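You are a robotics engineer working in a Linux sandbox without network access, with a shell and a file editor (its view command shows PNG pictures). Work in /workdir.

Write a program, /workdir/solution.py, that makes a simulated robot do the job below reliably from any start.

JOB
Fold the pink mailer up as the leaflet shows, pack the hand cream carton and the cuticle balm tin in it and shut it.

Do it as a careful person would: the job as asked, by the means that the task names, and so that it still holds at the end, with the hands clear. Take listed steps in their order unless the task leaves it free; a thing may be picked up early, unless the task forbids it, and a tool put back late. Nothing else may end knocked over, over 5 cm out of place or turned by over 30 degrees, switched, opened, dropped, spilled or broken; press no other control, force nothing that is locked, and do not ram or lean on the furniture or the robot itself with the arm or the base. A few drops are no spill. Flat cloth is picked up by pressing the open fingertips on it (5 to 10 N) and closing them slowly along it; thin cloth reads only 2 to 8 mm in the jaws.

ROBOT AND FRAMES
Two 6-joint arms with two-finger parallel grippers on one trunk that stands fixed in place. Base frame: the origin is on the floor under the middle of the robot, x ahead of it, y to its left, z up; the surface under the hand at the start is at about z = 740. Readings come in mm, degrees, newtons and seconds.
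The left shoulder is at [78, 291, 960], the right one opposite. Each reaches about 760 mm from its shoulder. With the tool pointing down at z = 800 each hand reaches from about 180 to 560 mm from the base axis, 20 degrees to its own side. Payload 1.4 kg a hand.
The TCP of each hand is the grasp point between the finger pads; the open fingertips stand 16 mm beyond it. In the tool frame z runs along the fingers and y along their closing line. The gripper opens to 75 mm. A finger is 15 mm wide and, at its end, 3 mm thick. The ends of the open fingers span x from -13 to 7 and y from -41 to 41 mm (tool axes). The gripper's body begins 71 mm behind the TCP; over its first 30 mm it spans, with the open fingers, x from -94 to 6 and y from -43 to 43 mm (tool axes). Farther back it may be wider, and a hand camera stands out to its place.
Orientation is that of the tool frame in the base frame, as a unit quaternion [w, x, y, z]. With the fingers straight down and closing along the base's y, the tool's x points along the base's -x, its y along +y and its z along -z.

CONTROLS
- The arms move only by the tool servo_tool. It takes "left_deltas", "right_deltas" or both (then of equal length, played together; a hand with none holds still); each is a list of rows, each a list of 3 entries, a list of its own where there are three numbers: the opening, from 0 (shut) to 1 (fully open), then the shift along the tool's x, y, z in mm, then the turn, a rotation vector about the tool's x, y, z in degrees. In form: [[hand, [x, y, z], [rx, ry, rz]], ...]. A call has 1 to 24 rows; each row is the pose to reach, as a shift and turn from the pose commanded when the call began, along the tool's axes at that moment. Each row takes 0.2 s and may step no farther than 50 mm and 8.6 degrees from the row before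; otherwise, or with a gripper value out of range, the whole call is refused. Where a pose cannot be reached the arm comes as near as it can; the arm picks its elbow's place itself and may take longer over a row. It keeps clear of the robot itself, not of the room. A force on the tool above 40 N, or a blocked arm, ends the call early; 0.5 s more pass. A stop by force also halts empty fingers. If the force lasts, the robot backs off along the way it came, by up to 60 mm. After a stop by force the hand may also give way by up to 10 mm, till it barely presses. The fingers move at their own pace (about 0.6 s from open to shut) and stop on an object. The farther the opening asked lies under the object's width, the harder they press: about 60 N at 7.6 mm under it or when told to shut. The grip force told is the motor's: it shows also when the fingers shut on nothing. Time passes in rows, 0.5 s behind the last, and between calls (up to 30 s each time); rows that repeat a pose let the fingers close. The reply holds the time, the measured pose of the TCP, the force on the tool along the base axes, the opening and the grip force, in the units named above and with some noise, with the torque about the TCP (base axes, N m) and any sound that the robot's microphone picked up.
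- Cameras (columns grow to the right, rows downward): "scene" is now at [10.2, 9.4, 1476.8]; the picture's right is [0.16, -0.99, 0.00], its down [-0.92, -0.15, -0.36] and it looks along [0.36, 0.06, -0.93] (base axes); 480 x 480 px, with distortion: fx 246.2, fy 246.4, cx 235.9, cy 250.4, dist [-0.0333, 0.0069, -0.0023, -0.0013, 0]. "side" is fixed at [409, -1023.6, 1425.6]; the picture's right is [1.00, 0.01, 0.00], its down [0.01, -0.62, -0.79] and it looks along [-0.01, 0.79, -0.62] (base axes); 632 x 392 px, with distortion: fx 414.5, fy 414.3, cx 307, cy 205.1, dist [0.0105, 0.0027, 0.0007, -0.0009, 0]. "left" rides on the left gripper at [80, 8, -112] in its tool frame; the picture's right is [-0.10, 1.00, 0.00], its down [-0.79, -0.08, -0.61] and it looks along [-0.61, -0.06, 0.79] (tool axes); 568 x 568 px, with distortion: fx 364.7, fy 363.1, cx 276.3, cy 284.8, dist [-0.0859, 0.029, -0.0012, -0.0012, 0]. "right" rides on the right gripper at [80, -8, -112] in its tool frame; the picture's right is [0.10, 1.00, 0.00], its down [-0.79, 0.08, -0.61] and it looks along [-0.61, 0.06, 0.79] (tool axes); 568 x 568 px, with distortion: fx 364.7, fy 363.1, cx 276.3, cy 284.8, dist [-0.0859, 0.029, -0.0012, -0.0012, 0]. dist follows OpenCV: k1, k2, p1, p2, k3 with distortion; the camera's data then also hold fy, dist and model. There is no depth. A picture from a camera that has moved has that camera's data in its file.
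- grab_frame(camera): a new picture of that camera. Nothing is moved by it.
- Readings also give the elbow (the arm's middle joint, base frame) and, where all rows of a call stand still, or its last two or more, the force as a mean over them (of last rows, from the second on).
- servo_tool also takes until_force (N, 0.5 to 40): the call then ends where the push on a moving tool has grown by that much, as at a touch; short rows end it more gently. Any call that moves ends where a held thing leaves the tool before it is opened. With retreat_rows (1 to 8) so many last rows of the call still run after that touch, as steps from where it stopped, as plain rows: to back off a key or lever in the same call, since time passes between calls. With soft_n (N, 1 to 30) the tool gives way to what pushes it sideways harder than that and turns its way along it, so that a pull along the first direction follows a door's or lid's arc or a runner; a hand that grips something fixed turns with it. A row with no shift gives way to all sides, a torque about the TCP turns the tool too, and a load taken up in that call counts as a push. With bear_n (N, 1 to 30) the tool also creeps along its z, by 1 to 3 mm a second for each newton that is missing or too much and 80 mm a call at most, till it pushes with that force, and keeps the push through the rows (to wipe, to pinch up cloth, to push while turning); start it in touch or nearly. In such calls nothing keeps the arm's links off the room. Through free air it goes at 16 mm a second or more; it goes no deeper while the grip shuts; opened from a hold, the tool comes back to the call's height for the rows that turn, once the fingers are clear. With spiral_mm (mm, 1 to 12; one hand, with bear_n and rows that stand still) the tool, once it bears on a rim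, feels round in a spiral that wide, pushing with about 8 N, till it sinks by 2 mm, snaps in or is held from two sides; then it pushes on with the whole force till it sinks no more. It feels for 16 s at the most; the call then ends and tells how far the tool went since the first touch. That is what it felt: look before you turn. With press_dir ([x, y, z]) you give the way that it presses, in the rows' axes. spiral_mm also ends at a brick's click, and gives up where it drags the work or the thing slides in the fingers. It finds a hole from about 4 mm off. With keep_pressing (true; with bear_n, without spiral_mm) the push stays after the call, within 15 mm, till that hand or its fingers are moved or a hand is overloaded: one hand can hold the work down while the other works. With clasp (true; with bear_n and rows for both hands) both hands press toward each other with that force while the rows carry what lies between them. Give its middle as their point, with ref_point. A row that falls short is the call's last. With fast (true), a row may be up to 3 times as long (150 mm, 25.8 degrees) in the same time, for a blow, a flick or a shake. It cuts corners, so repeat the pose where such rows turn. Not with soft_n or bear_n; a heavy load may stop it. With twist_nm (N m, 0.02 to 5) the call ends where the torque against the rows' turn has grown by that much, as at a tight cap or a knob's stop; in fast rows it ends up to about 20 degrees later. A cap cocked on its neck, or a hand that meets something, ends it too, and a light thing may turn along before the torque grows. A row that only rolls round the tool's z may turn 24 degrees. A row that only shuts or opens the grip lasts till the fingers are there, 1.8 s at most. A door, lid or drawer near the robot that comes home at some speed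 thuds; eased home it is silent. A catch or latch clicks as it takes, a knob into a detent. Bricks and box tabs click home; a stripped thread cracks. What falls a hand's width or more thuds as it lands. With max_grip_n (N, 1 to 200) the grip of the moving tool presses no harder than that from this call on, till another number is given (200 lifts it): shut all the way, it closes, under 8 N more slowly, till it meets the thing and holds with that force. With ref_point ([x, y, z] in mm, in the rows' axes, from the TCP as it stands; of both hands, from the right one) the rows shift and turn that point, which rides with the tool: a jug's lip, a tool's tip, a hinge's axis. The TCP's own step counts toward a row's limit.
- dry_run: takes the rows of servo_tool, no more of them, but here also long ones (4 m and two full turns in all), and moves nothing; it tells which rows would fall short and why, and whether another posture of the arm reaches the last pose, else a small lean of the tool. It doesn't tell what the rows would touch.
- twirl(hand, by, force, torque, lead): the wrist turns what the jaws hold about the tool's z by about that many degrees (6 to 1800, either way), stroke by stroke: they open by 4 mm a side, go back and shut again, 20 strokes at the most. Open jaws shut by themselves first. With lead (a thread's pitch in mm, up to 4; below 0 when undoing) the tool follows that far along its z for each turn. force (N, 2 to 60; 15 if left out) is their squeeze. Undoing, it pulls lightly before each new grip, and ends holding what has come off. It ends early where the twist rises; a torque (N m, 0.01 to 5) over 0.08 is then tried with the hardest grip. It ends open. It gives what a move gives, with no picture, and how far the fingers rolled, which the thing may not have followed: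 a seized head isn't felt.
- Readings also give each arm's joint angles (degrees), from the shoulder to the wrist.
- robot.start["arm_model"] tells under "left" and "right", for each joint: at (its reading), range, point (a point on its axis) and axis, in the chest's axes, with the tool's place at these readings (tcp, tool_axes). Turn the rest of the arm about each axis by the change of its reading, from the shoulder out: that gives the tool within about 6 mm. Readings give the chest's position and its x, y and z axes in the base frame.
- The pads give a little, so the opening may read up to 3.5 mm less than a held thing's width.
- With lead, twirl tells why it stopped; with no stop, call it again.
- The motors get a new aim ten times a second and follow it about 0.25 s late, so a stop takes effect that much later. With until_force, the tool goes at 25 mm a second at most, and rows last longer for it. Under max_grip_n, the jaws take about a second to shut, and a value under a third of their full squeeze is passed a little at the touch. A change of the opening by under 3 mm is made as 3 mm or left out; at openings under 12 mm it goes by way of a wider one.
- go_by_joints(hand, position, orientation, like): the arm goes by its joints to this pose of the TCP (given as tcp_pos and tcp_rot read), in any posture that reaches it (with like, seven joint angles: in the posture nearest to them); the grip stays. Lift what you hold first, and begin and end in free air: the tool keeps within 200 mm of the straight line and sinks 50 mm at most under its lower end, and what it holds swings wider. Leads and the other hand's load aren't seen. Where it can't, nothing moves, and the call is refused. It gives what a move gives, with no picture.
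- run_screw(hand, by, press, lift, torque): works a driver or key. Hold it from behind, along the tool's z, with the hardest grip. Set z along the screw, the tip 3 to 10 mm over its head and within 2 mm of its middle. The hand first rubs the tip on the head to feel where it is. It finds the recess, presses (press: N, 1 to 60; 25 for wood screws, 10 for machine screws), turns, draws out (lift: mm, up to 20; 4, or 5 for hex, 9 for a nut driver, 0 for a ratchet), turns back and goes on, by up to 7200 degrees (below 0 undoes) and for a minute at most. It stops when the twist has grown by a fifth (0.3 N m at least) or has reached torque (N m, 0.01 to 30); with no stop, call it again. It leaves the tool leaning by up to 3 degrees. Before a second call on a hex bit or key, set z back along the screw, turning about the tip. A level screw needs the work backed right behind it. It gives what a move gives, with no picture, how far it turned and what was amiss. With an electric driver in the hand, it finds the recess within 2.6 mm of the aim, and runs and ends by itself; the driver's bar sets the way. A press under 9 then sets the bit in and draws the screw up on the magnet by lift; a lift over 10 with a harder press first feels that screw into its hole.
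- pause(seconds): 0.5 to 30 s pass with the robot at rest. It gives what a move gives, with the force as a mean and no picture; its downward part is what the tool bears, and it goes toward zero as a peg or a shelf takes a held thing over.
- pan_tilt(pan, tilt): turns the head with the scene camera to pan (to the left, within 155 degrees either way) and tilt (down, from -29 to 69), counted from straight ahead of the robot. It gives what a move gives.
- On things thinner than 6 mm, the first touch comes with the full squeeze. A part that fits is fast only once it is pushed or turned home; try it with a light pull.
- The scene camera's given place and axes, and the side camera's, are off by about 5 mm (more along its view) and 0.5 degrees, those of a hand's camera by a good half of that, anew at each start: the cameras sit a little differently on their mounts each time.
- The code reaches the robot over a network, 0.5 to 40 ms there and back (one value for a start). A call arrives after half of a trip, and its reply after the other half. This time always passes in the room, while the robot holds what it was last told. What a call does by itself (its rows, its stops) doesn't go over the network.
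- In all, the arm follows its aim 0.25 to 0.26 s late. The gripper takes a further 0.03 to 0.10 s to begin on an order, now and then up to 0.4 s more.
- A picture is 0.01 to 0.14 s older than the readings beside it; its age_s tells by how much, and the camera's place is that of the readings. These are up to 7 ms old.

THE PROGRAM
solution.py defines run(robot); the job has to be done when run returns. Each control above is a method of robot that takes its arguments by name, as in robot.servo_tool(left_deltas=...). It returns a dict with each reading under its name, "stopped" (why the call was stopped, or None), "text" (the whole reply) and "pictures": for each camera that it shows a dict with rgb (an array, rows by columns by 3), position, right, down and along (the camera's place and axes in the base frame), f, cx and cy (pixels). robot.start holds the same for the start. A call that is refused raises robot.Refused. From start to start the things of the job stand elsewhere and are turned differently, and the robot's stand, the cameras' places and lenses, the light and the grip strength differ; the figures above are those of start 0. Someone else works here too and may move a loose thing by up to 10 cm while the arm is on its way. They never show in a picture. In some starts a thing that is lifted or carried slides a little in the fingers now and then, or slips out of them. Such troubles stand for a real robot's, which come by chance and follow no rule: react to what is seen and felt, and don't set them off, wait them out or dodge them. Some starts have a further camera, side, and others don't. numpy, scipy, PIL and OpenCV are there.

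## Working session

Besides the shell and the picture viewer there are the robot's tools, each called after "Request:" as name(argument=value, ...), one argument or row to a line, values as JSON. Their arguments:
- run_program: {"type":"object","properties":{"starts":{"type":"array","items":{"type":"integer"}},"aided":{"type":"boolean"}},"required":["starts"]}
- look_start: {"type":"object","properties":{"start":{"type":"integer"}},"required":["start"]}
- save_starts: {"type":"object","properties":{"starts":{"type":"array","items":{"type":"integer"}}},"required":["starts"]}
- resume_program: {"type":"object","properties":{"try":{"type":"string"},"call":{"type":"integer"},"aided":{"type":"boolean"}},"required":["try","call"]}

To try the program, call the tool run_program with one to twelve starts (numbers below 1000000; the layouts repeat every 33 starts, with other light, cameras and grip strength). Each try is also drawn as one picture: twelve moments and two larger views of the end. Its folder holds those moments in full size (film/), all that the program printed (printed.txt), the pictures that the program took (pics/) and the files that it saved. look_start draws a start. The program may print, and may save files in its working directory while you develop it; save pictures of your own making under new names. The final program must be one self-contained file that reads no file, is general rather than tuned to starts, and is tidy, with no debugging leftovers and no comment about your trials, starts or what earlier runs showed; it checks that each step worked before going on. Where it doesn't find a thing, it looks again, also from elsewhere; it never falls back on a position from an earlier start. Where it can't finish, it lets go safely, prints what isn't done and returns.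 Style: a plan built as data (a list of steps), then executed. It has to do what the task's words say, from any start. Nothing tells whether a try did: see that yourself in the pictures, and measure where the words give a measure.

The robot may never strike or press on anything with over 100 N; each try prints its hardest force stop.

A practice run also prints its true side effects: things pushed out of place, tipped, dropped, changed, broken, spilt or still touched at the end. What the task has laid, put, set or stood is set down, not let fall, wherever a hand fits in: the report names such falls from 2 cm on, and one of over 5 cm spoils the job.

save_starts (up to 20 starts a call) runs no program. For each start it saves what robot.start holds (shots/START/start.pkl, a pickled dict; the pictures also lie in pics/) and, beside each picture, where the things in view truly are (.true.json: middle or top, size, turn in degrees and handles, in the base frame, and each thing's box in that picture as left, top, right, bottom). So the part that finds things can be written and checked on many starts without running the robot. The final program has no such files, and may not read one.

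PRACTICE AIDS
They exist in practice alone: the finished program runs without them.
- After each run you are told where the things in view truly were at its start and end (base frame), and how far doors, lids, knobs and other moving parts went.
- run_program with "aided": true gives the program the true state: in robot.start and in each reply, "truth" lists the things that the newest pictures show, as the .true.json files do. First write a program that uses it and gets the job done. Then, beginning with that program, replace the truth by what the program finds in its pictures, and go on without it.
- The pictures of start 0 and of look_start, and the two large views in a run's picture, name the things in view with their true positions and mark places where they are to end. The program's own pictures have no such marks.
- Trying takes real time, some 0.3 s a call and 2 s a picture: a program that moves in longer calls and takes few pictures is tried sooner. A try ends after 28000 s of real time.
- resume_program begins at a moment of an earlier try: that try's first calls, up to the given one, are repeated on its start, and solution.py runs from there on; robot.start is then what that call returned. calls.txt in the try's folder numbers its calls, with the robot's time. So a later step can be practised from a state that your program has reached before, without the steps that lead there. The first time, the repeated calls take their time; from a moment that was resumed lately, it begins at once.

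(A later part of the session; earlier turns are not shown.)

View /workdir/runs/112_start96/film.png

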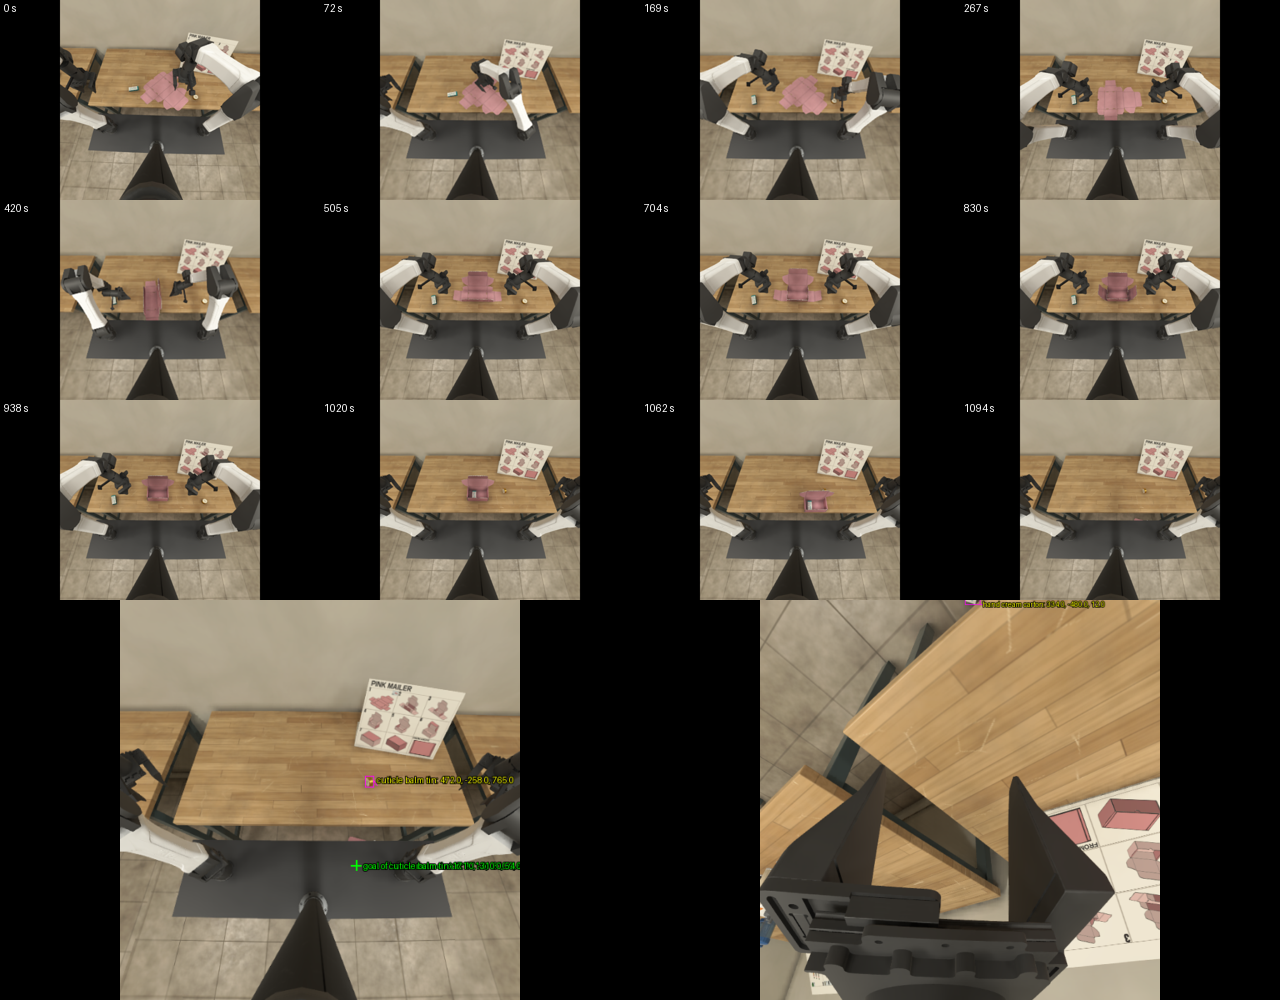

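```bash
cd /workdir && cat src/y_plan.py src/j_pack.py
```

```text
# ================================================================================================================= plan

# A step is tried till it is done, at most `tries` times; before each try, the steps that it needs are seen to.
Step = namedtuple('Step', 'name action argument done tries needs', defaults=((),))
LIFTED, EAR_IN, PACK_TILT = 23, 70, 35


def at_least(least):
    return lambda job: all(job.angle(name) >= angle for name, angle in least.items())


def walls_upright(job):
    """Whether the long walls stand square, or nearly so once they have been pushed."""
    return min(job.angle('front'), job.angle('back')) > 84 - 8 * job.tries['set the walls upright']


def lies_sideways(job):
    """Whether the blank is in its place for the long walls, or near it once it has been dragged several times."""
    return off_pose(job, sideways_pose(job)) < np.interp(job.tries['lay the blank sideways'], [3, 8], [1, 1.6])


def faces_robot(job):
    """Whether the box is in its place for the sides and the lid; once those are begun, it may be farther off."""
    return off_pose(job, facing_pose(job)) < (1.5 if job.angle('left inner') > 8 else 1)


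def build_plan():
    things = (CARTON, TIN)
    aside = tuple(f'put the {thing.name} aside' for thing in things)
    sideways, facing = (*aside, 'lay the blank sideways'), (*aside, 'turn the box to face the robot')
    lid_up = (*facing, 'stand the lid up')
    return [
        Step('find the blank and calibrate', Job.calibrate, (), lambda job: job.bench is not None, 3),
        *(Step(f'put the {thing.name} aside', put_aside, (thing,), partial(ready, thing=thing), 12)
          for thing in things),
        Step('lay the blank sideways', drag_blank, (), lies_sideways, 10, aside),
        Step('lift the front wall', lift_front, (), at_least({'front': LIFTED}), 6, sideways),
        Step('lift the tuck flap', lift_tuck, (), at_least({'tuck': LIFTED}), 6, aside),
        Step('raise the back wall', raise_back, (), at_least({'back': 33}), 4, aside),
        Step('fold the front and the back wall up', fold_walls, (), at_least({'front': 72, 'back': 72}), 4, aside),
        Step('turn the box to face the robot', place_box, (), faces_robot, 10, aside),
        *(Step(f'lift the {hand} side', lift_side, (hand,), at_least({f'{hand} inner': LIFTED}), 6, facing)
          for hand in HANDS),
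        *(Step(f'fold the {hand} ears in', fold_ears, (hand,),
               at_least({f'{hand} front ear': EAR_IN, f'{hand} back ear': EAR_IN}), 4, facing) for hand in HANDS),
        Step('set the walls upright', nudge_walls, ('left',), walls_upright, 3, facing),
        *(Step(f'raise the {hand} side', raise_side, (hand,), at_least({f'{hand} outer': 35}), 4, facing)
          for hand in HANDS),
        *(Step(f'roll the {hand} side in', roll_side, (hand,), partial(side_locked, hand=hand), 4,
               (*facing, f'fold the {hand} ears in', f'raise the {hand} side')) for hand in HANDS),
        *(Step(f'pack the {thing.name}', pack, (thing,), partial(packed, thing=thing), 6, facing) for thing in things),
        *(Step(f'fold the {hand} wing', fold_wing, (hand,), at_least({f'{hand} wing': 86}), 4, facing)
          for hand in HANDS),
        Step('stand the lid up', raise_lid, ('left',), lid_in_order, 6, facing),
        Step('fold the tuck flap', fold_tuck, ('left',), at_least({'tuck': TUCK_FOLDED}), 8, lid_up),
        Step('bend the lid forwards', bend_lid, ('left',), at_least({'lid': 28}), 7, facing),
        Step('shut the lid', shut_lid, ('left',), shut, 4, (*lid_up, 'fold the tuck flap', 'bend the lid forwards')),
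    ]


PLAN = build_plan()


def back_off(job):
    """Let go and draw the hands back out of the work."""
    bot = job.bot
    if bot.carrying and bot.opening(bot.carrying.hand) > 15:
        with suppress(Trouble):
            put_back(bot)
    bot.carrying = None
    for hand in sorted(HANDS, key=lambda hand: -bot.tip(hand)[0][2]):
        tip, tool = bot.tip(hand)
        width = min(75, bot.opening(hand) + 20) if bot.opening(hand) > 1.5 or tip[2] > TABLE + 90 else 0
        ways = [Way(tip, tool, width, NO_PUSH, 3), Way(tip - 50 * tool[:, 2]),
                bot.via(hand, tip - 50 * tool[:, 2] + 80 * UP, tool)]
        for way in ways if tip[2] < TABLE + 185 or bot.opening(hand) < 70 else []:
            with suppress(Trouble):
                bot.move({hand: [way]}, step=20)


def attempt(job, step):
    job.tries[step.name] += 1
    try:
        step.action(job, *step.argument)
    except Trouble as trouble:
        print(f'{step.name}: {trouble}')
        back_off(job)
    if job.bench is not None:
        try:
            job.look()
        except Trouble as trouble:
            print(f'after "{step.name}": {trouble}')
            back_off(job)
            job.look_again()


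def achieve(job, step):
    while not step.done(job):
        if job.tries[step.name] >= step.tries:
            raise Trouble(f'could not {step.name}')
        for need in (other for other in PLAN if other.name in step.needs):
            achieve(job, need)
        attempt(job, step)


def run(robot):
    job, undone = Job(robot), list(PLAN)
    try:
        while undone:
            achieve(job, undone[0])
            undone.pop(0)
    except Exception as trouble:
        print(f'Stopped: {trouble}. Not done: {"; ".join(step.name for step in undone)}.')
        back_off(job)
    with suppress(Trouble):
        job.park()


# ============================================================================================================== packing

def tilted(direction, tilt):
    """The tool with its jaws across that direction and its tip leading along it."""
    return tool_axes(heading(direction) * sin(tilt) - UP * cos(tilt), -heading(direction))


def can_stand(arm, point, tool):
    """Whether the hand can come down on that point, and go up from it."""
    postures = (arm.solve(point + z * UP + out * arm.outward(point), tool) for z, out in product((0, 45), (-5, 3)))
    return clear_of_plate(point, tool, 18) and all(q is not None and q[3] < 85 and abs(q[5]) < 112 for q in postures)


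def hand_for(pose):
    return 'left' if pose[1] > 0 else 'right'


Grasp = namedtuple('Grasp', 'direction tilt short')     # short is how far before the thing's middle it is taken
Load = namedtuple('Load', 'hand thing tip tool')        # what a hand carries, and the pose in which it took it


def grasps(job, thing, tilts, shorts=(0,)):
    """The ways in which the nearer hand can take the thing."""
    pose = job.things[thing.name]
    arm, point = job.bot.arm[hand_for(pose)], frame_at(pose).origin
    outward = bearing(arm.outward(point))
    directions = (pose[2], pose[2] + 180) if thing is CARTON else outward + np.array([0, -45, 45, -90, 90])
    directions = sorted(directions, key=lambda direction: abs(wrap(direction - outward)))
    return (Grasp(direction, tilt, short) for short, tilt, direction in product(shorts, tilts, directions)
            if can_stand(arm, point - short * heading(direction), tilted(direction, tilt)))


def from_work(job, points):
    """How far points lie from the way that the mailer's middle has yet to go."""
    way = np.r_[np.linspace(job.box.point(*MIDDLE)[:2], [job.depth, 0], 12), [[job.depth + 105, 0]]]
    return np.linalg.norm(np.asarray(points)[..., None, :2] - way, axis=-1).min(-1)


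def in_box(job, thing):
    if thing.name not in job.things or not side_locked(job, 'left'):
        return False
    u, v, _ = job.box.local(frame_at(job.things[thing.name]).origin)
    return abs(u) < SIDE_WALL and abs(v) < WALL


def packed(job, thing):
    return thing.name in job.packed


def ready(job, thing):
    """Whether the thing is in the box, or lies out of the way where it can be taken as the box needs it."""
    return packed(job, thing) or in_box(job, thing) or (
        thing.name in job.things and from_work(job, job.things[thing.name]) > 325
        and any(grasps(job, thing, [PACK_TILT])))


def look_into_box(job, hand, thing):
    """The thing's pose on the box's floor, and how well the hand's camera sees it there from above."""
    box, k = job.box, SIDE[hand]
    job.bot.move({hand: [job.bot.via(hand, box.point(k * 10, -45, 135), box.tool([0, .15, -1], [k, 0, 0]), 75)]})
    return search_thing(job.refine(hand), job.bench, thing, job.state[:3], 75, CARD)


def look_at(job, hand, thing, pose):
    """The thing's pose on the bench near this one, and how well the hand's camera sees it there from above."""
    arm, point = job.bot.arm[hand], np.r_[max(pose[0], 215), pose[1], TABLE]
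    for roll, lean in product((0, 45, -45, 90, -90), (0, -15)):
        tool = arm.eased(point + 100 * UP, arm.radial(point, lean) @ turn(UP, roll))
        if all(arm.solve(point - far * tool[:, 2] - 8 * arm.outward(point), tool) is not None for far in (90, 130)):
            break
    job.bot.move({hand: [job.bot.via(hand, point - 110 * tool[:, 2], tool, 75)]})
    return search_thing(job.view(hand), job.bench, thing, pose, 120)


def sight_thing(job, hand, thing):
    """Take the thing's pose from close by."""
    inside, pose = in_box(job, thing), job.things.pop(thing.name)
    seen, score = look_into_box(job, hand, thing) if inside else look_at(job, hand, thing, pose)
    if score < .4:
        raise Trouble(f'the {thing.name} is not where it was seen')
    job.things[thing.name] = seen
    if length(seen[:2] - pose[:2]) > 22:
        raise Trouble(f'the {thing.name} lies elsewhere than it was seen')
    return seen


def seek_thing(job, thing):
    """Look for the thing with the scene camera, then in the box, then all over the bench with the hands' cameras."""
    def sightings():
        job.park()
        yield search_bench(job.view('scene'), job.bench, thing)
        if side_locked(job, 'left'):
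            yield look_into_box(job, 'left', thing)
        for hand in HANDS:
            for y, roll in product((480, 260), (0, 85, -85)):
                point = np.array([350, -SIDE[hand] * y, TABLE + 270])
                tool = job.bot.arm[hand].radial(point, 0) @ turn(UP, roll)
                job.bot.move({hand: [job.bot.via(hand, point, tool, 75)]})
                yield search_bench(job.view(hand), job.bench, thing)
            job.park([hand])

    pose = next((pose for pose, score in sightings() if score > .45), None)
    if pose is None:
        raise Trouble(f'the {thing.name} is not in sight')
    job.things[thing.name] = pose


def pick(job, thing, direction, tilt, short):
    """Feel for the ground beside the thing and take it by its sides; gives the hand and its height in the grip."""
    bot, hand = job.bot, hand_for(job.things[thing.name])
    pose = sight_thing(job, hand, thing)
    if thing is CARTON:
        direction += wrap(2 * (pose[2] - direction)) / 2
    point, tool = frame_at(pose).origin - short * heading(direction), tilted(direction, tilt)
    bot.move({hand: [bot.via(hand, point + 115 * UP - 45 * heading(direction), tool, min(75, thing.width + 26)),
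                     bot.via(hand, point + 78 * UP, tool)]})
    for z in (32, 16):
        bot.move({hand: [Way(point + z * UP, tool, rows=2)]})
        bot.settle(hand)
    bot.move({hand: [Way(point + 2 * UP, push=-2.5 * UP, rows=10), Way()]})
    touch = bot.tip(hand)[0][2] - TABLE
    bot.move({hand: [Way(point + (touch + 3) * UP, push=NO_PUSH), Way(width=0, rows=6)]}, grip=25)
    if not 15 < bot.opening(hand) < thing.width + 4:
        raise Trouble(f'the grip missed the {thing.name}')
    del job.things[thing.name]
    bot.carrying = Load(hand, thing, *bot.aim[hand])
    return hand, bot.tip(hand)[0][2] - TABLE - touch + 4


def set_down(bot, point, spare):
    """Lower the load till it stands, with the fingertips at that point, and let it go."""
    hand, thing = bot.carrying[:2]
    bot.move({hand: [Way(point + 12 * UP)]}, step=20)
    bot.settle(hand)
    bot.move({hand: [Way(point, push=-2 * UP, rows=3), Way()]})
    bot.carrying = None
    bot.move({hand: [Way(width=thing.width + spare, push=NO_PUSH, rows=3), Way(point + 32 * UP)]}, step=25)


def put_back(bot):
    """Set the load down where it was taken."""
    hand, _, tip, tool = bot.carrying
    here = bot.tip(hand)[0]
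    high = np.r_[here[:2], max(here[2], TABLE + 90)]
    bot.move({hand: [Way(high, push=NO_PUSH), Way(tip + 85 * UP, tool, free=True)]}, step=20)
    set_down(bot, tip, 8)


def waiting_place(job, thing, tilt):
    """A bare spot out of the way, and a direction, in which the thing can be set down and taken again."""
    hand = hand_for(job.things[thing.name])
    arm, points = job.bot.arm[hand], map_points()[::5, ::5].reshape(-1, 3)
    others = [pose[:2] for name, pose in job.things.items() if name != thing.name] + [np.zeros(2)]
    points = points[(job.bench.room(points) > 65) & (job.bench.gap(points) > 130) & (from_work(job, points) > 360)
                    & (np.linalg.norm(points[:, None, :2] - others, axis=2).min(1) > 140)]
    for point in sorted(points, key=lambda p: length(p[:2] - [390, -SIDE[hand] * 400]))[:30]:
        for direction in bearing(arm.outward(point)) + np.array([0, -45, 45, -90, 90]):
            if all(can_stand(arm, point, tilted(direction, t)) for t in (tilt, PACK_TILT)):
                return point, direction
    raise Trouble(f'there is no place for the {thing.name}')


def reaching(arm, point):
    """The tool, tilted as the arm needs to bring the fingertips to a point far off or close to the robot."""
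    tools = [tilted(bearing(arm.outward(point)), tilt) for tilt in (35, 45, 50, 55, 10, -20)]
    tools += [tilted(0, tilt) @ turn(UP, roll) for tilt in (-25, -35, -45) for roll in (0, 90, -90, 60, -60)]
    for tool in tools:
        if clear_of_plate(point, tool, 8) and all(
                arm.solve(point + z * UP + out * arm.outward(point), tool) is not None for z, out in ((0, 5), (30, 0))):
            return tool
    raise Trouble(f'{point.round()} is out of reach')


def slide_thing(job, thing):
    """Draw a thing that lies close to the robot, or far off, to where the arm can take it, under the fingertips."""
    bot, hand = job.bot, hand_for(job.things[thing.name])
    arm, lying = bot.arm[hand], frame_at(sight_thing(job, hand, thing))
    way = heading(0) if lying.origin[0] < 280 else -arm.outward(lying.origin)
    inner = np.maximum(np.abs(thing.outline).max(0) - 22, 0)
    spot = lying.point(*np.clip(50 * (way @ lying.axes)[:2], -inner, inner), thing.height + 4)
    spot -= 19 * way                    # tilted fingers touch with their leading corner, and slip on a little
    spot[0] = max(spot[0], 178)
    spot += max(0, arm.reach(spot) - 700) * way
    tool, end = reaching(arm, spot), spot + 60 * way
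    bot.move({hand: [bot.via(hand, spot + 60 * UP + 25 * way, tool, 0), Way(spot + 27 * UP, tool, rows=4)]})
    del job.things[thing.name]
    bot.settle(hand)
    bot.move({hand: press(spot, tool, 5)[1:] + [Way(end, arm.eased(end, tool), push=3 * way - 5 * UP)]}, step=15)
    bot.move({hand: rise(bot, hand, 60)})


def turn_carton(job, thing):
    """Push one end of a carton that lies crosswise, so that it turns to point at the arm."""
    bot, hand = job.bot, hand_for(job.things[thing.name])
    arm, point = bot.arm[hand], frame_at(job.things[thing.name]).origin
    outward, tool = bearing(arm.outward(point)), reaching(arm, point + 48 * arm.outward(point) + 11 * UP)
    pose = sight_thing(job, hand, thing)
    askew = wrap(2 * (pose[2] - outward)) / 2
    pivot, last = frame_at(pose).origin - 40 * heading(outward + askew), askew - np.sign(askew) * 38
    path = [pivot + turn(UP, outward + angle) @ [72, np.sign(askew) * gap, 11]
            for angle, gap in ((askew, 45), (askew, 21), ((askew + last) / 2, 21), (last, 21), (last, 35))]
    bot.move({hand: [bot.via(hand, path[0] + 60 * UP, tool, 0), Way(path[0] + 30 * UP, tool), Way(path[0] + 4 * UP)]})
    del job.things[thing.name]
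    bot.settle(hand)
    bot.move({hand: [Way(p) for p in path[1:]]
              + [Way(path[-1] + 40 * UP), bot.via(hand, point + 130 * UP, tool)]}, step=12)


def put_aside(job, thing):
    """Move the thing out of the mailer's way, to where it can be taken later."""
    if thing.name not in job.things:
        return seek_thing(job, thing)
    grasp = next(grasps(job, thing, (20, 35, 5, 45, -10, -25, 50), (0, 28) if thing is CARTON else (0,)), None)
    if grasp is None:
        pose = job.things[thing.name]
        reach = job.bot.arm[hand_for(pose)].reach(frame_at(pose).origin)
        (turn_carton if thing is CARTON and 260 < reach < 630 else slide_thing)(job, thing)
        return seek_thing(job, thing)
    point, direction = waiting_place(job, thing, grasp.tilt)
    hand, z = pick(job, thing, *grasp)
    bot, tool, tip = job.bot, tilted(direction, grasp.tilt), point - grasp.short * heading(direction) + z * UP
    bot.move({hand: [Way(bot.aim[hand][0] + 15 * UP), Way(tip + 15 * UP, tool, free=True)]}, step=20)
    set_down(bot, tip, 20)
    pose, score = look_at(job, hand, thing, np.r_[point[:2], direction])
    if score > .4:
        job.things[thing.name] = pose


def pack(job, thing):
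    """Take the thing over the wall and set it on the box's floor, clear of where the wings and the tuck flap go."""
    bot, box, along, inside = job.bot, job.box, job.state[2] + 90, in_box(job, thing)
    hand, z = pick(job, thing, *(Grasp(along, PACK_TILT, 0) if inside else next(grasps(job, thing, [PACK_TILT]))))
    tip, tool = bot.aim[hand][0], tilted(along, PACK_TILT)
    if inside:
        bot.move({hand: [Way(tip + 12 * UP), Way(box.point(thing.u, 2, z + 15), tool)]}, step=15)
    else:
        bot.move({hand: [Way(tip + 35 * UP), Way(box.point(SIDE[hand] * 175, -60, z + 90), tool, free=True),
                         Way(box.point(thing.u, -60, z + 90))]})
        job.refine(hand)
        box = job.box
        bot.move({hand: [Way(box.point(thing.u, -30, z + 82)), Way(box.point(thing.u, 1, z + 75), rows=3)]})
        bot.settle(hand)
    set_down(bot, box.point(thing.u, 3, z + CARD), 8)
    bot.move({hand: [Way(box.point(thing.u, -5, 80)), Way(box.point(thing.u, -50, 120))]}, step=25)
    pose, score = look_into_box(job, hand, thing)
    if score > .4:
        u, v, _ = np.transpose([job.box.local(frame_at(pose).point(*corner, 0)) for corner in thing.outline])
        if np.abs(u).max() < 78 and v.min() > -50 and v.max() < 60:
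            job.packed.add(thing.name)
        else:
            job.things[thing.name] = pose
```

```bash
cd /workdir && cat src/h_blank.py src/f_things.py; ls runs/112_start96/pics | tail -70 | tr '\n' ' '
```

```text
# ======================================================================================================= the flat blank

DRAG_SPOTS = mirrored([(116, -88), (116, 88), (125, 0), (190, 0), (106, 183)]) + [(0, 255)]


def press(point, tool, force):
    """Waypoints that set the shut fingertips gently on a point and bear down on it."""
    return [Way(point + 27 * UP, tool, 0), Way(point + 9 * UP, rows=5), Way(point, rows=4), Way(push=-force * UP)]


def let_up(bot, hand, by):
    tip, tool = bot.aim[hand]
    return [Way(push=NO_PUSH), Way(tip - tool[:, 2] * by)]


def rise(bot, hand, by):
    """Waypoints that stop pushing where the fingertips have got to, and lift them."""
    tip = np.r_[bot.tip(hand)[0][:2], bot.aim[hand][0][2]]
    return [Way(tip, push=NO_PUSH), Way(tip + by * UP)]


def across(tool, towards):
    """The fingers' closing line, in the sense that points along `towards`."""
    return tool[:, 1] * np.sign(tool[:, 1] @ towards)


class Crease(Frame):
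    """Axes under a crease: along it towards the robot, out into its flap, and up."""

    def __init__(self, box, at, out):
        out = box.vector(*out, 0)
        along = np.cross(out, UP)
        super().__init__(box.point(*at, 0), np.c_[-np.sign(along[0]) * along, out, UP])

    def leaning(self, lean, back):
        """The tool, leaning out over the flap and back towards the robot."""
        return tool_axes(-self.vector(sin(back), sin(lean) * cos(back), cos(lean) * cos(back)), self.axes[:, 0])

    def ray(self, angle):
        return self.vector(0, cos(angle), sin(angle))

    def under(self, angle, radius, push=0, tool=None):
        """The fingertips against the flap's outer face when it stands at that angle."""
        inward = self.ray(angle + 90)
        return Way(self.point(0, 0, CARD / 2) + radius * self.ray(angle) - 4 * inward, tool, 0, push * inward)


def sideways_pose(job):
    """The blank before the robot with its front wall towards the lead hand, as the long walls are folded."""
    k = SIDE[job.lead]
    return np.array([job.depth, -k * 65, job.state[2] + wrap(90 - 92 * k - job.state[2])])


def off_pose(job, goal):
    error = goal - job.state[:3]
    return max(abs(error[0]) / 22, abs(error[1]) / 35, abs(error[2]) / 7)


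def drag_path(now, goal, turning):
    """Frames of the blank as its middle goes straight to its goal, and beyond it as the hands give and slip."""
    first, last, by = frame_at(now).point(*MIDDLE), frame_at(goal).point(*MIDDLE), (goal[2] - now[2]) * turning
    parts = np.linspace(0, 1.12 + 20 / (length(last - first) + 2.3 * abs(by) + 15), 21)
    turns = [turn(UP, now[2] + by * t) for t in parts]
    return [Frame(first + t * (last - first) - axes @ MIDDLE, axes) for t, axes in zip(parts, turns)]


def plan_drag(job, goal):
    """The spots for the two fingertips that take the blank farthest along its path, and that part of the path."""
    arms, outline = job.bot.arm, np.c_[RIM[::4, :2], np.zeros(len(RIM[::4]))]
    for turning in (1, .5, 0):
        path = drag_path(job.state[:3], goal, turning)
        gaps = [job.bench.gap(frame.origin + outline @ frame.axes.T).min() for frame in path]
        if min(gaps) >= min(gaps[0] - 3, 15) or length(path[0].point(*MIDDLE) - path[-1].point(*MIDDLE)) < 25:
            break
    tracks = {spot: np.array([frame.point(*spot, CARD) for frame in path]) for spot in DRAG_SPOTS}
    usable, wrists, plans = {}, {}, []
    for (spot, track), hand in product(tracks.items(), HANDS):
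        tools = np.array([arms[hand].radial(p) for p in track])
        reached = [230 < arms[hand].reach(p) < 570 and p[0] > 235 and clear_of_plate(p, tool, 8)
                   for p, tool in zip(track, tools)]
        usable[spot, hand] = (job.bench.room(track) > 15) & reached
        wrists[spot, hand] = track + tools @ WRIST
    for left, right in product(DRAG_SPOTS, repeat=2):
        fine = (usable[left, 'left'] & usable[right, 'right'] & (tracks[left][:, 1] - tracks[right][:, 1] > 120)
                & (np.linalg.norm(wrists[left, 'left'] - wrists[right, 'right'], axis=1) > 175))
        count = int(np.cumprod(fine).sum())
        if count > 2 and length(np.subtract(left, right)) > 200:
            strain = max(abs(arms[hand].reach(p) - 350) for hand, spot in zip(HANDS, (left, right))
                         for p in tracks[spot][:count])
            plans.append((count - strain / 150, left, right, count))
    if not plans:
        raise Trouble('the hands cannot take the blank along')
    _, left, right, count = max(plans)
    return {'left': tracks[left][:count], 'right': tracks[right][:count]}, path[count - 1]


def drag_blank(job, force=7):
    """Slide and turn the blank under two fingertips."""
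    bot = job.bot
    tracks, end = plan_drag(job, sideways_pose(job))
    tools = {hand: bot.arm[hand].radial(tracks[hand][0]) for hand in HANDS}
    bot.move({hand: [bot.via(hand, tracks[hand][0] + 70 * UP, tools[hand])] for hand in HANDS})
    job.refine(min(HANDS, key=lambda hand: bot.arm[hand].reach(tracks[hand][0])))
    paths = {hand: press(tracks[hand][0], tools[hand], force) for hand in HANDS}
    for hand, track in tracks.items():
        track = track[np.linspace(0, len(track) - 1, 2 + len(track) // 3).round().astype(int)]
        pushes = [force * (.6 * step / (length(step) + 1) - UP) for step in np.diff(track, axis=0)]
        paths[hand] += [Way(push=pushes[0])] + [Way(p, bot.arm[hand].radial(p), push=push)
                                                for p, push in zip(track[1:], pushes)]
    bot.move(paths, step=15)
    moved = np.r_[end.origin[:2] - job.state[:2], wrap(bearing(end.axes[:, 0]) - job.state[2])]
    job.state[:3] += moved / 1.25
    bot.move({hand: rise(bot, hand, 50) for hand in HANDS})


def lift_flap(job, hand, name, at, span, back=0, again=41):
    """Raise a flat flap: one finger stands behind its crease, the other grips its edge, and the hand rolls.
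    A flap that is already a little raised is rolled by `again` and held, with the jaws kept from shutting on it."""
    bot, out = job.bot, PANELS[name].outward
    crease = Crease(job.box, at, out)
    tool = crease.leaning(2, back)
    bot.move({hand: [bot.via(hand, crease.point(0, 30, 120), tool, 75), Way(crease.point(0, 30, 50), tool)]})
    job.refine(hand)
    crease = Crease(job.box, at, out)

    def way(behind, z, angle, gap, width, push=None, rows=1):
        tool = crease.leaning(-angle, max(back, (angle - 8) * .3))
        return Way(crease.point(0, -behind, z) + across(tool, crease.ray(0)) * gap / 2, tool, width, push, rows)

    def rolled(angle, width, push=None, rows=1):
        return way(7, 3, angle, span + 7 * cos(angle), width, push, rows)

    wide = min(75, span + 12.5)
    bot.move({hand: [way(9, 7, -2, wide, wide)]})
    bot.settle(hand)
    bot.move({hand: [way(9, 2, -2, wide, wide), Way(push=-14 * UP)]})
    first = job.angle(name)
    roll, grip, rest = (again, span - 6, 8) if first > 7 else (41, 0, 0)
    job.expect({name: first + 15})
    bot.move({hand: [way(8, 2, -2, span + 8, grip, rows=3), way(7, 2, -2, span + 7, grip, -20 * UP, 2),
                     rolled(10, grip), rolled(.6 * roll, grip), rolled(roll, grip)] + [Way()] * rest}, step=18, grip=18)
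    bot.move({hand: [rolled(roll, 75, rows=3), Way(push=NO_PUSH), way(-3, 50, roll / 2, span + 7, 75),
                     Way(crease.point(0, 50, 120), crease.leaning(2, max(back, 8)))]})


def lift_front(job):
    lift_flap(job, job.lead, 'front', (-35 * SIDE[job.lead], -WALL), 62.5)


def lift_tuck(job):
    lift_flap(job, OTHER[job.lead], 'tuck', (-20 * SIDE[job.lead], TUCK), 56)


def raise_back(job, top=76):
    """Pinch the tuck flap and swing the lid up by it, pulling it straight so that only the back wall's crease gives."""
    bot, lead, hand = job.bot, job.lead, OTHER[job.lead]
    first, flap = job.angle('back'), job.angle('tuck')
    back = Crease(job.box, (0, WALL), (0, 1))
    tool = back.leaning(-42, 8)

    def pinch(angle, tuck, width, force=0, out=0, rows=1):
        state = changed(job.state, {'back': angle, 'lid': job.angle('lid') + 8 * force, 'tuck': tuck})
        frame = panel_frames(state)['tuck']
        tip = frame.point(-25 * SIDE[lead], TUCK + 36, CARD / 2 + max(0, width / 2 - 9)) + out * back.ray(angle)
        return Way(tip, back.leaning(90 - max(36, angle + tuck), 20), width,
                   force * (2 * back.ray(angle) + 1.5 * back.ray(angle + 90)), rows)

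    start = pinch(first, flap, 38, out=50)
    bot.move({lead: [bot.via(lead, back.point(0, -75, 100), tool)],
              hand: [bot.via(hand, start.tip + 70 * UP, start.tool)]})
    job.refine(lead)
    back = Crease(job.box, (0, WALL), (0, 1))
    bot.move({lead: press(back.point(10, -35, CARD), tool, 14), hand: [pinch(first, flap, 38, out=45)]})
    bot.settle(hand)
    bot.move({hand: [pinch(first, flap, 38, rows=4), pinch(first, max(flap, 34), 0, rows=5)]}, grip=25)
    job.expect({'back': 42})
    bot.move({hand: [pinch(angle, 30 - angle / 5, 0, 1) for angle in np.linspace(first + 6, top, 8)]}, step=25)
    bot.wait(7)
    bot.move({hand: [pinch(angle, 30 - angle / 5, 0, .3) for angle in np.linspace(top, 48, 3)]
              + [pinch(44, 25, 36, rows=3), pinch(44, 25, 36, out=45)]}, step=25)
    bot.move({lead: let_up(bot, lead, 70)})


def fold_walls(job, over=144):
    """Fold the front and the back wall well past upright and hold them there, as the card springs back."""
    bot, lead, other = job.bot, job.lead, OTHER[job.lead]
    front = Crease(job.box, (0, -WALL), (0, -1))
    tool, high = front.leaning(-10, 10), np.vstack(panel_corners(job.state))[:, 2].max() - TABLE + 40
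    bot.move({lead: [bot.via(lead, front.point(0, 150, 120), front.leaning(35, 5))],
              other: [bot.via(other, front.point(*at, high), tool) for at in ((25, -270), (0, -85))]})
    job.refine(lead)
    front, back = Crease(job.box, (0, -WALL), (0, -1)), Crease(job.box, (0, WALL), (0, 1))
    first = job.angle('front') - 10
    start = front.under(first, 48, tool=front.leaning(52, 5))
    bot.move({lead: [start._replace(tip=start.tip + 45 * front.ray(0))],
              other: press(front.point(-5, -80, CARD), tool, 12)})
    bot.settle(lead)
    job.expect({'front': 83})
    bot.move({lead: [start] + [front.under(a, 48 - max(0, a - 90) / 9, 3 + a / 60, front.leaning(50 + a / 8, 5))
                               for a in np.linspace(first + 15, over, 7)] + [Way(push=-10 * UP)]}, step=20)
    first = job.angle('back') - 12
    start = back.under(first, 46, tool=back.leaning(58, 3))
    bot.move({other: let_up(bot, other, 40) + [bot.via(other, front.point(0, -85, high), tool),
                                               bot.via(other, back.point(0, 190, high), back.leaning(30, 3)),
                                               Way(back.point(0, 190, 60), start.tool), Way(back.point(0, 110, 30))]})
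    job.expect({'back': 80})
    bot.move({other: [start] + [back.under(a, 46, 2 + a / 30, back.leaning(58 - max(0, a - 60) / 6, 5))
                                for a in np.linspace(first + 15, over, 6)] + [back.under(over, 46, 10)]}, step=20)
    bot.wait(9)
    bot.move({hand: [crease.under(a, 46) for a in np.linspace(130, 62, 4)] + [Way(crease.point(0, 110, 70))]
              for hand, crease in ((lead, front), (other, back))}, step=20)


# ===================================================================================================== bench and things

Thing = namedtuple('Thing', 'name outline height width mark u')      # u is where it goes in the box
CARTON = Thing('hand cream carton', tuple(mirrored([(45, -18), (45, 18)])), 20, 36, 'teal', -33)
TIN = Thing('cuticle balm tin', tuple((24.5 * cos(a), 24.5 * sin(a)) for a in range(0, 360, 15)), 18, 49, 'gold', 25)


def search_thing(view, bench, thing, pose, radius, floor=0):
    """The pose within `radius` at which the view shows the thing best, and how well (1 at best)."""
    mark = getattr(view, thing.mark)
    evidence = np.float32(np.where(view.lit, 2 * np.maximum(view.pale, mark) - 1, mark - (view.pink > .3)))
    top, at = TABLE + floor + thing.height, view.place[0]
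    for radius, cell, turns in ((radius, 3, range(0, 180, 10)), (9, 1, range(-9, 10))):
        half, margin = int(radius / cell), int(85 / cell)
        x, y = (np.indices((2 * (half + margin) + 1,) * 2) - half - margin) * cell + pose[:2, None, None]
        points = np.stack([x, y, np.full(x.shape, top)], -1)
        pixels, places = view.project(points), points[margin:-margin, margin:-margin]
        on_bench = bench.room(places) + bench.room(places + [40, 0, 0]) > 0      # the robot may hide the near edge
        seen, marked, found = sample(evidence, pixels, 0), sample(mark, pixels, 0), []
        for yaw in pose[2] + np.array(turns if thing is CARTON else [0]):
            corners = thing.outline @ turn(UP, yaw)[:2, :2].T
            foot = corners + (at[:2] - pose[:2] - corners) * thing.height / (at[2] - TABLE - floor)
            hull = cv2.convexHull(np.int32((np.r_[corners, foot][:, ::-1] / cell + margin) * 16))
            inside = cv2.fillConvexPoly(np.zeros((2 * margin + 1,) * 2, np.uint8), hull, 255, cv2.LINE_AA, 4) / 255
            ring = cv2.dilate(inside, cv2.getStructuringElement(cv2.MORPH_ELLIPSE, (18 // cell + 1,) * 2)) - inside
            shape = cv2.matchTemplate(seen, np.float32(inside / inside.sum() - ring / ring.sum()) / 2, cv2.TM_CCORR)
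            colour = cv2.matchTemplate(marked, np.float32(inside / inside.sum()), cv2.TM_CCORR)
            _, score, _, (column, row) = cv2.minMaxLoc(shape * np.clip(colour / .04, 0, 1) * on_bench)
            found.append((score, np.r_[pose[:2] + cell * np.array([row - half, column - half]), yaw]))
        score, pose = max(found, key=lambda f: f[0])
    return pose, score


def search_bench(view, bench, thing):
    return search_thing(view, bench, thing, np.r_[450, 0, 0], 650)


def read_map(chart, points, outside):
    return sample(chart, to_cells(points).reshape(-1, *np.shape(points)[-2:-1] or [1], 2), outside).squeeze()


class Bench:
    """The bench top as the scene camera shows it: where it ends and where something else stands on it."""

    def __init__(self, view, state):
        blank = outline_map(view, state) > 0
        card = blank | (view.from_above(view.card) > .5)
        wood = view.from_above(view.wood) > .5
        _, parts = cv2.connectedComponents(cv2.morphologyEx(np.uint8(wood | card), cv2.MORPH_OPEN, np.ones((5, 5))))
        bare = parts == np.bincount(parts[blank], minlength=2)[1:].argmax() + 1
        wood = cv2.morphologyEx(np.uint8(bare & wood), cv2.MORPH_OPEN, np.ones((5, 5)))
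        top = cv2.fillConvexPoly(np.zeros(MAP_SIZE, np.uint8), cv2.convexHull(cv2.findNonZero(wood)), 1)
        free = cv2.morphologyEx(np.uint8(bare | (top == 0)), cv2.MORPH_CLOSE, np.ones((23, 23))) & top
        taken = cv2.morphologyEx(top & ~free, cv2.MORPH_OPEN, np.ones((13, 13)))
        self.room_map = CELL * cv2.distanceTransform(free, cv2.DIST_L2, 5)
        self.gap_map = CELL * cv2.distanceTransform(1 - taken, cv2.DIST_L2, 5)
        self.edge = MAP_CORNER[0] + CELL * top[:, int(to_cells([0, 0])[0])].argmax()

    def room(self, points):
        """How far these points lie inside the bare part of the top."""
        return read_map(self.room_map, points, 0)

    def gap(self, points):
        """How far these points lie from whatever else stands on the top."""
        return read_map(self.gap_map, points, 999)
514_scene.json 514_scene.png 518_right.json 518_right.png 547_left.json 547_left.png 548_right.json 548_right.png 549_scene.json 549_scene.png 553_left.json 553_left.png 579_left.json 579_left.png 580_right.json 580_right.png 581_scene.json 581_scene.png 585_left.json 585_left.png 600_left.json 600_left.png 613_left.json 613_left.png 615_left.json 615_left.png 616_right.json 616_right.png 617_scene.json 617_scene.png 621_right.json 621_right.png 637_left.json 637_left.png 638_right.json 638_right.png 639_scene.json 639_scene.png 643_scene.json 643_scene.png 645_left.json 645_left.png 650_left.json 650_left.png 651_right.json 651_right.png 652_scene.json 652_scene.png 656_scene.json 656_scene.png 658_left.json 658_left.png 663_left.json 663_left.png 664_right.json 664_right.png 665_scene.json 665_scene.png 669_scene.json 669_scene.png 671_left.json 671_left.png 676_left.json 676_left.png 677_right.json 677_right.png 678_scene.json 678_scene.png 682_scene.json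 682_scene.png 
```

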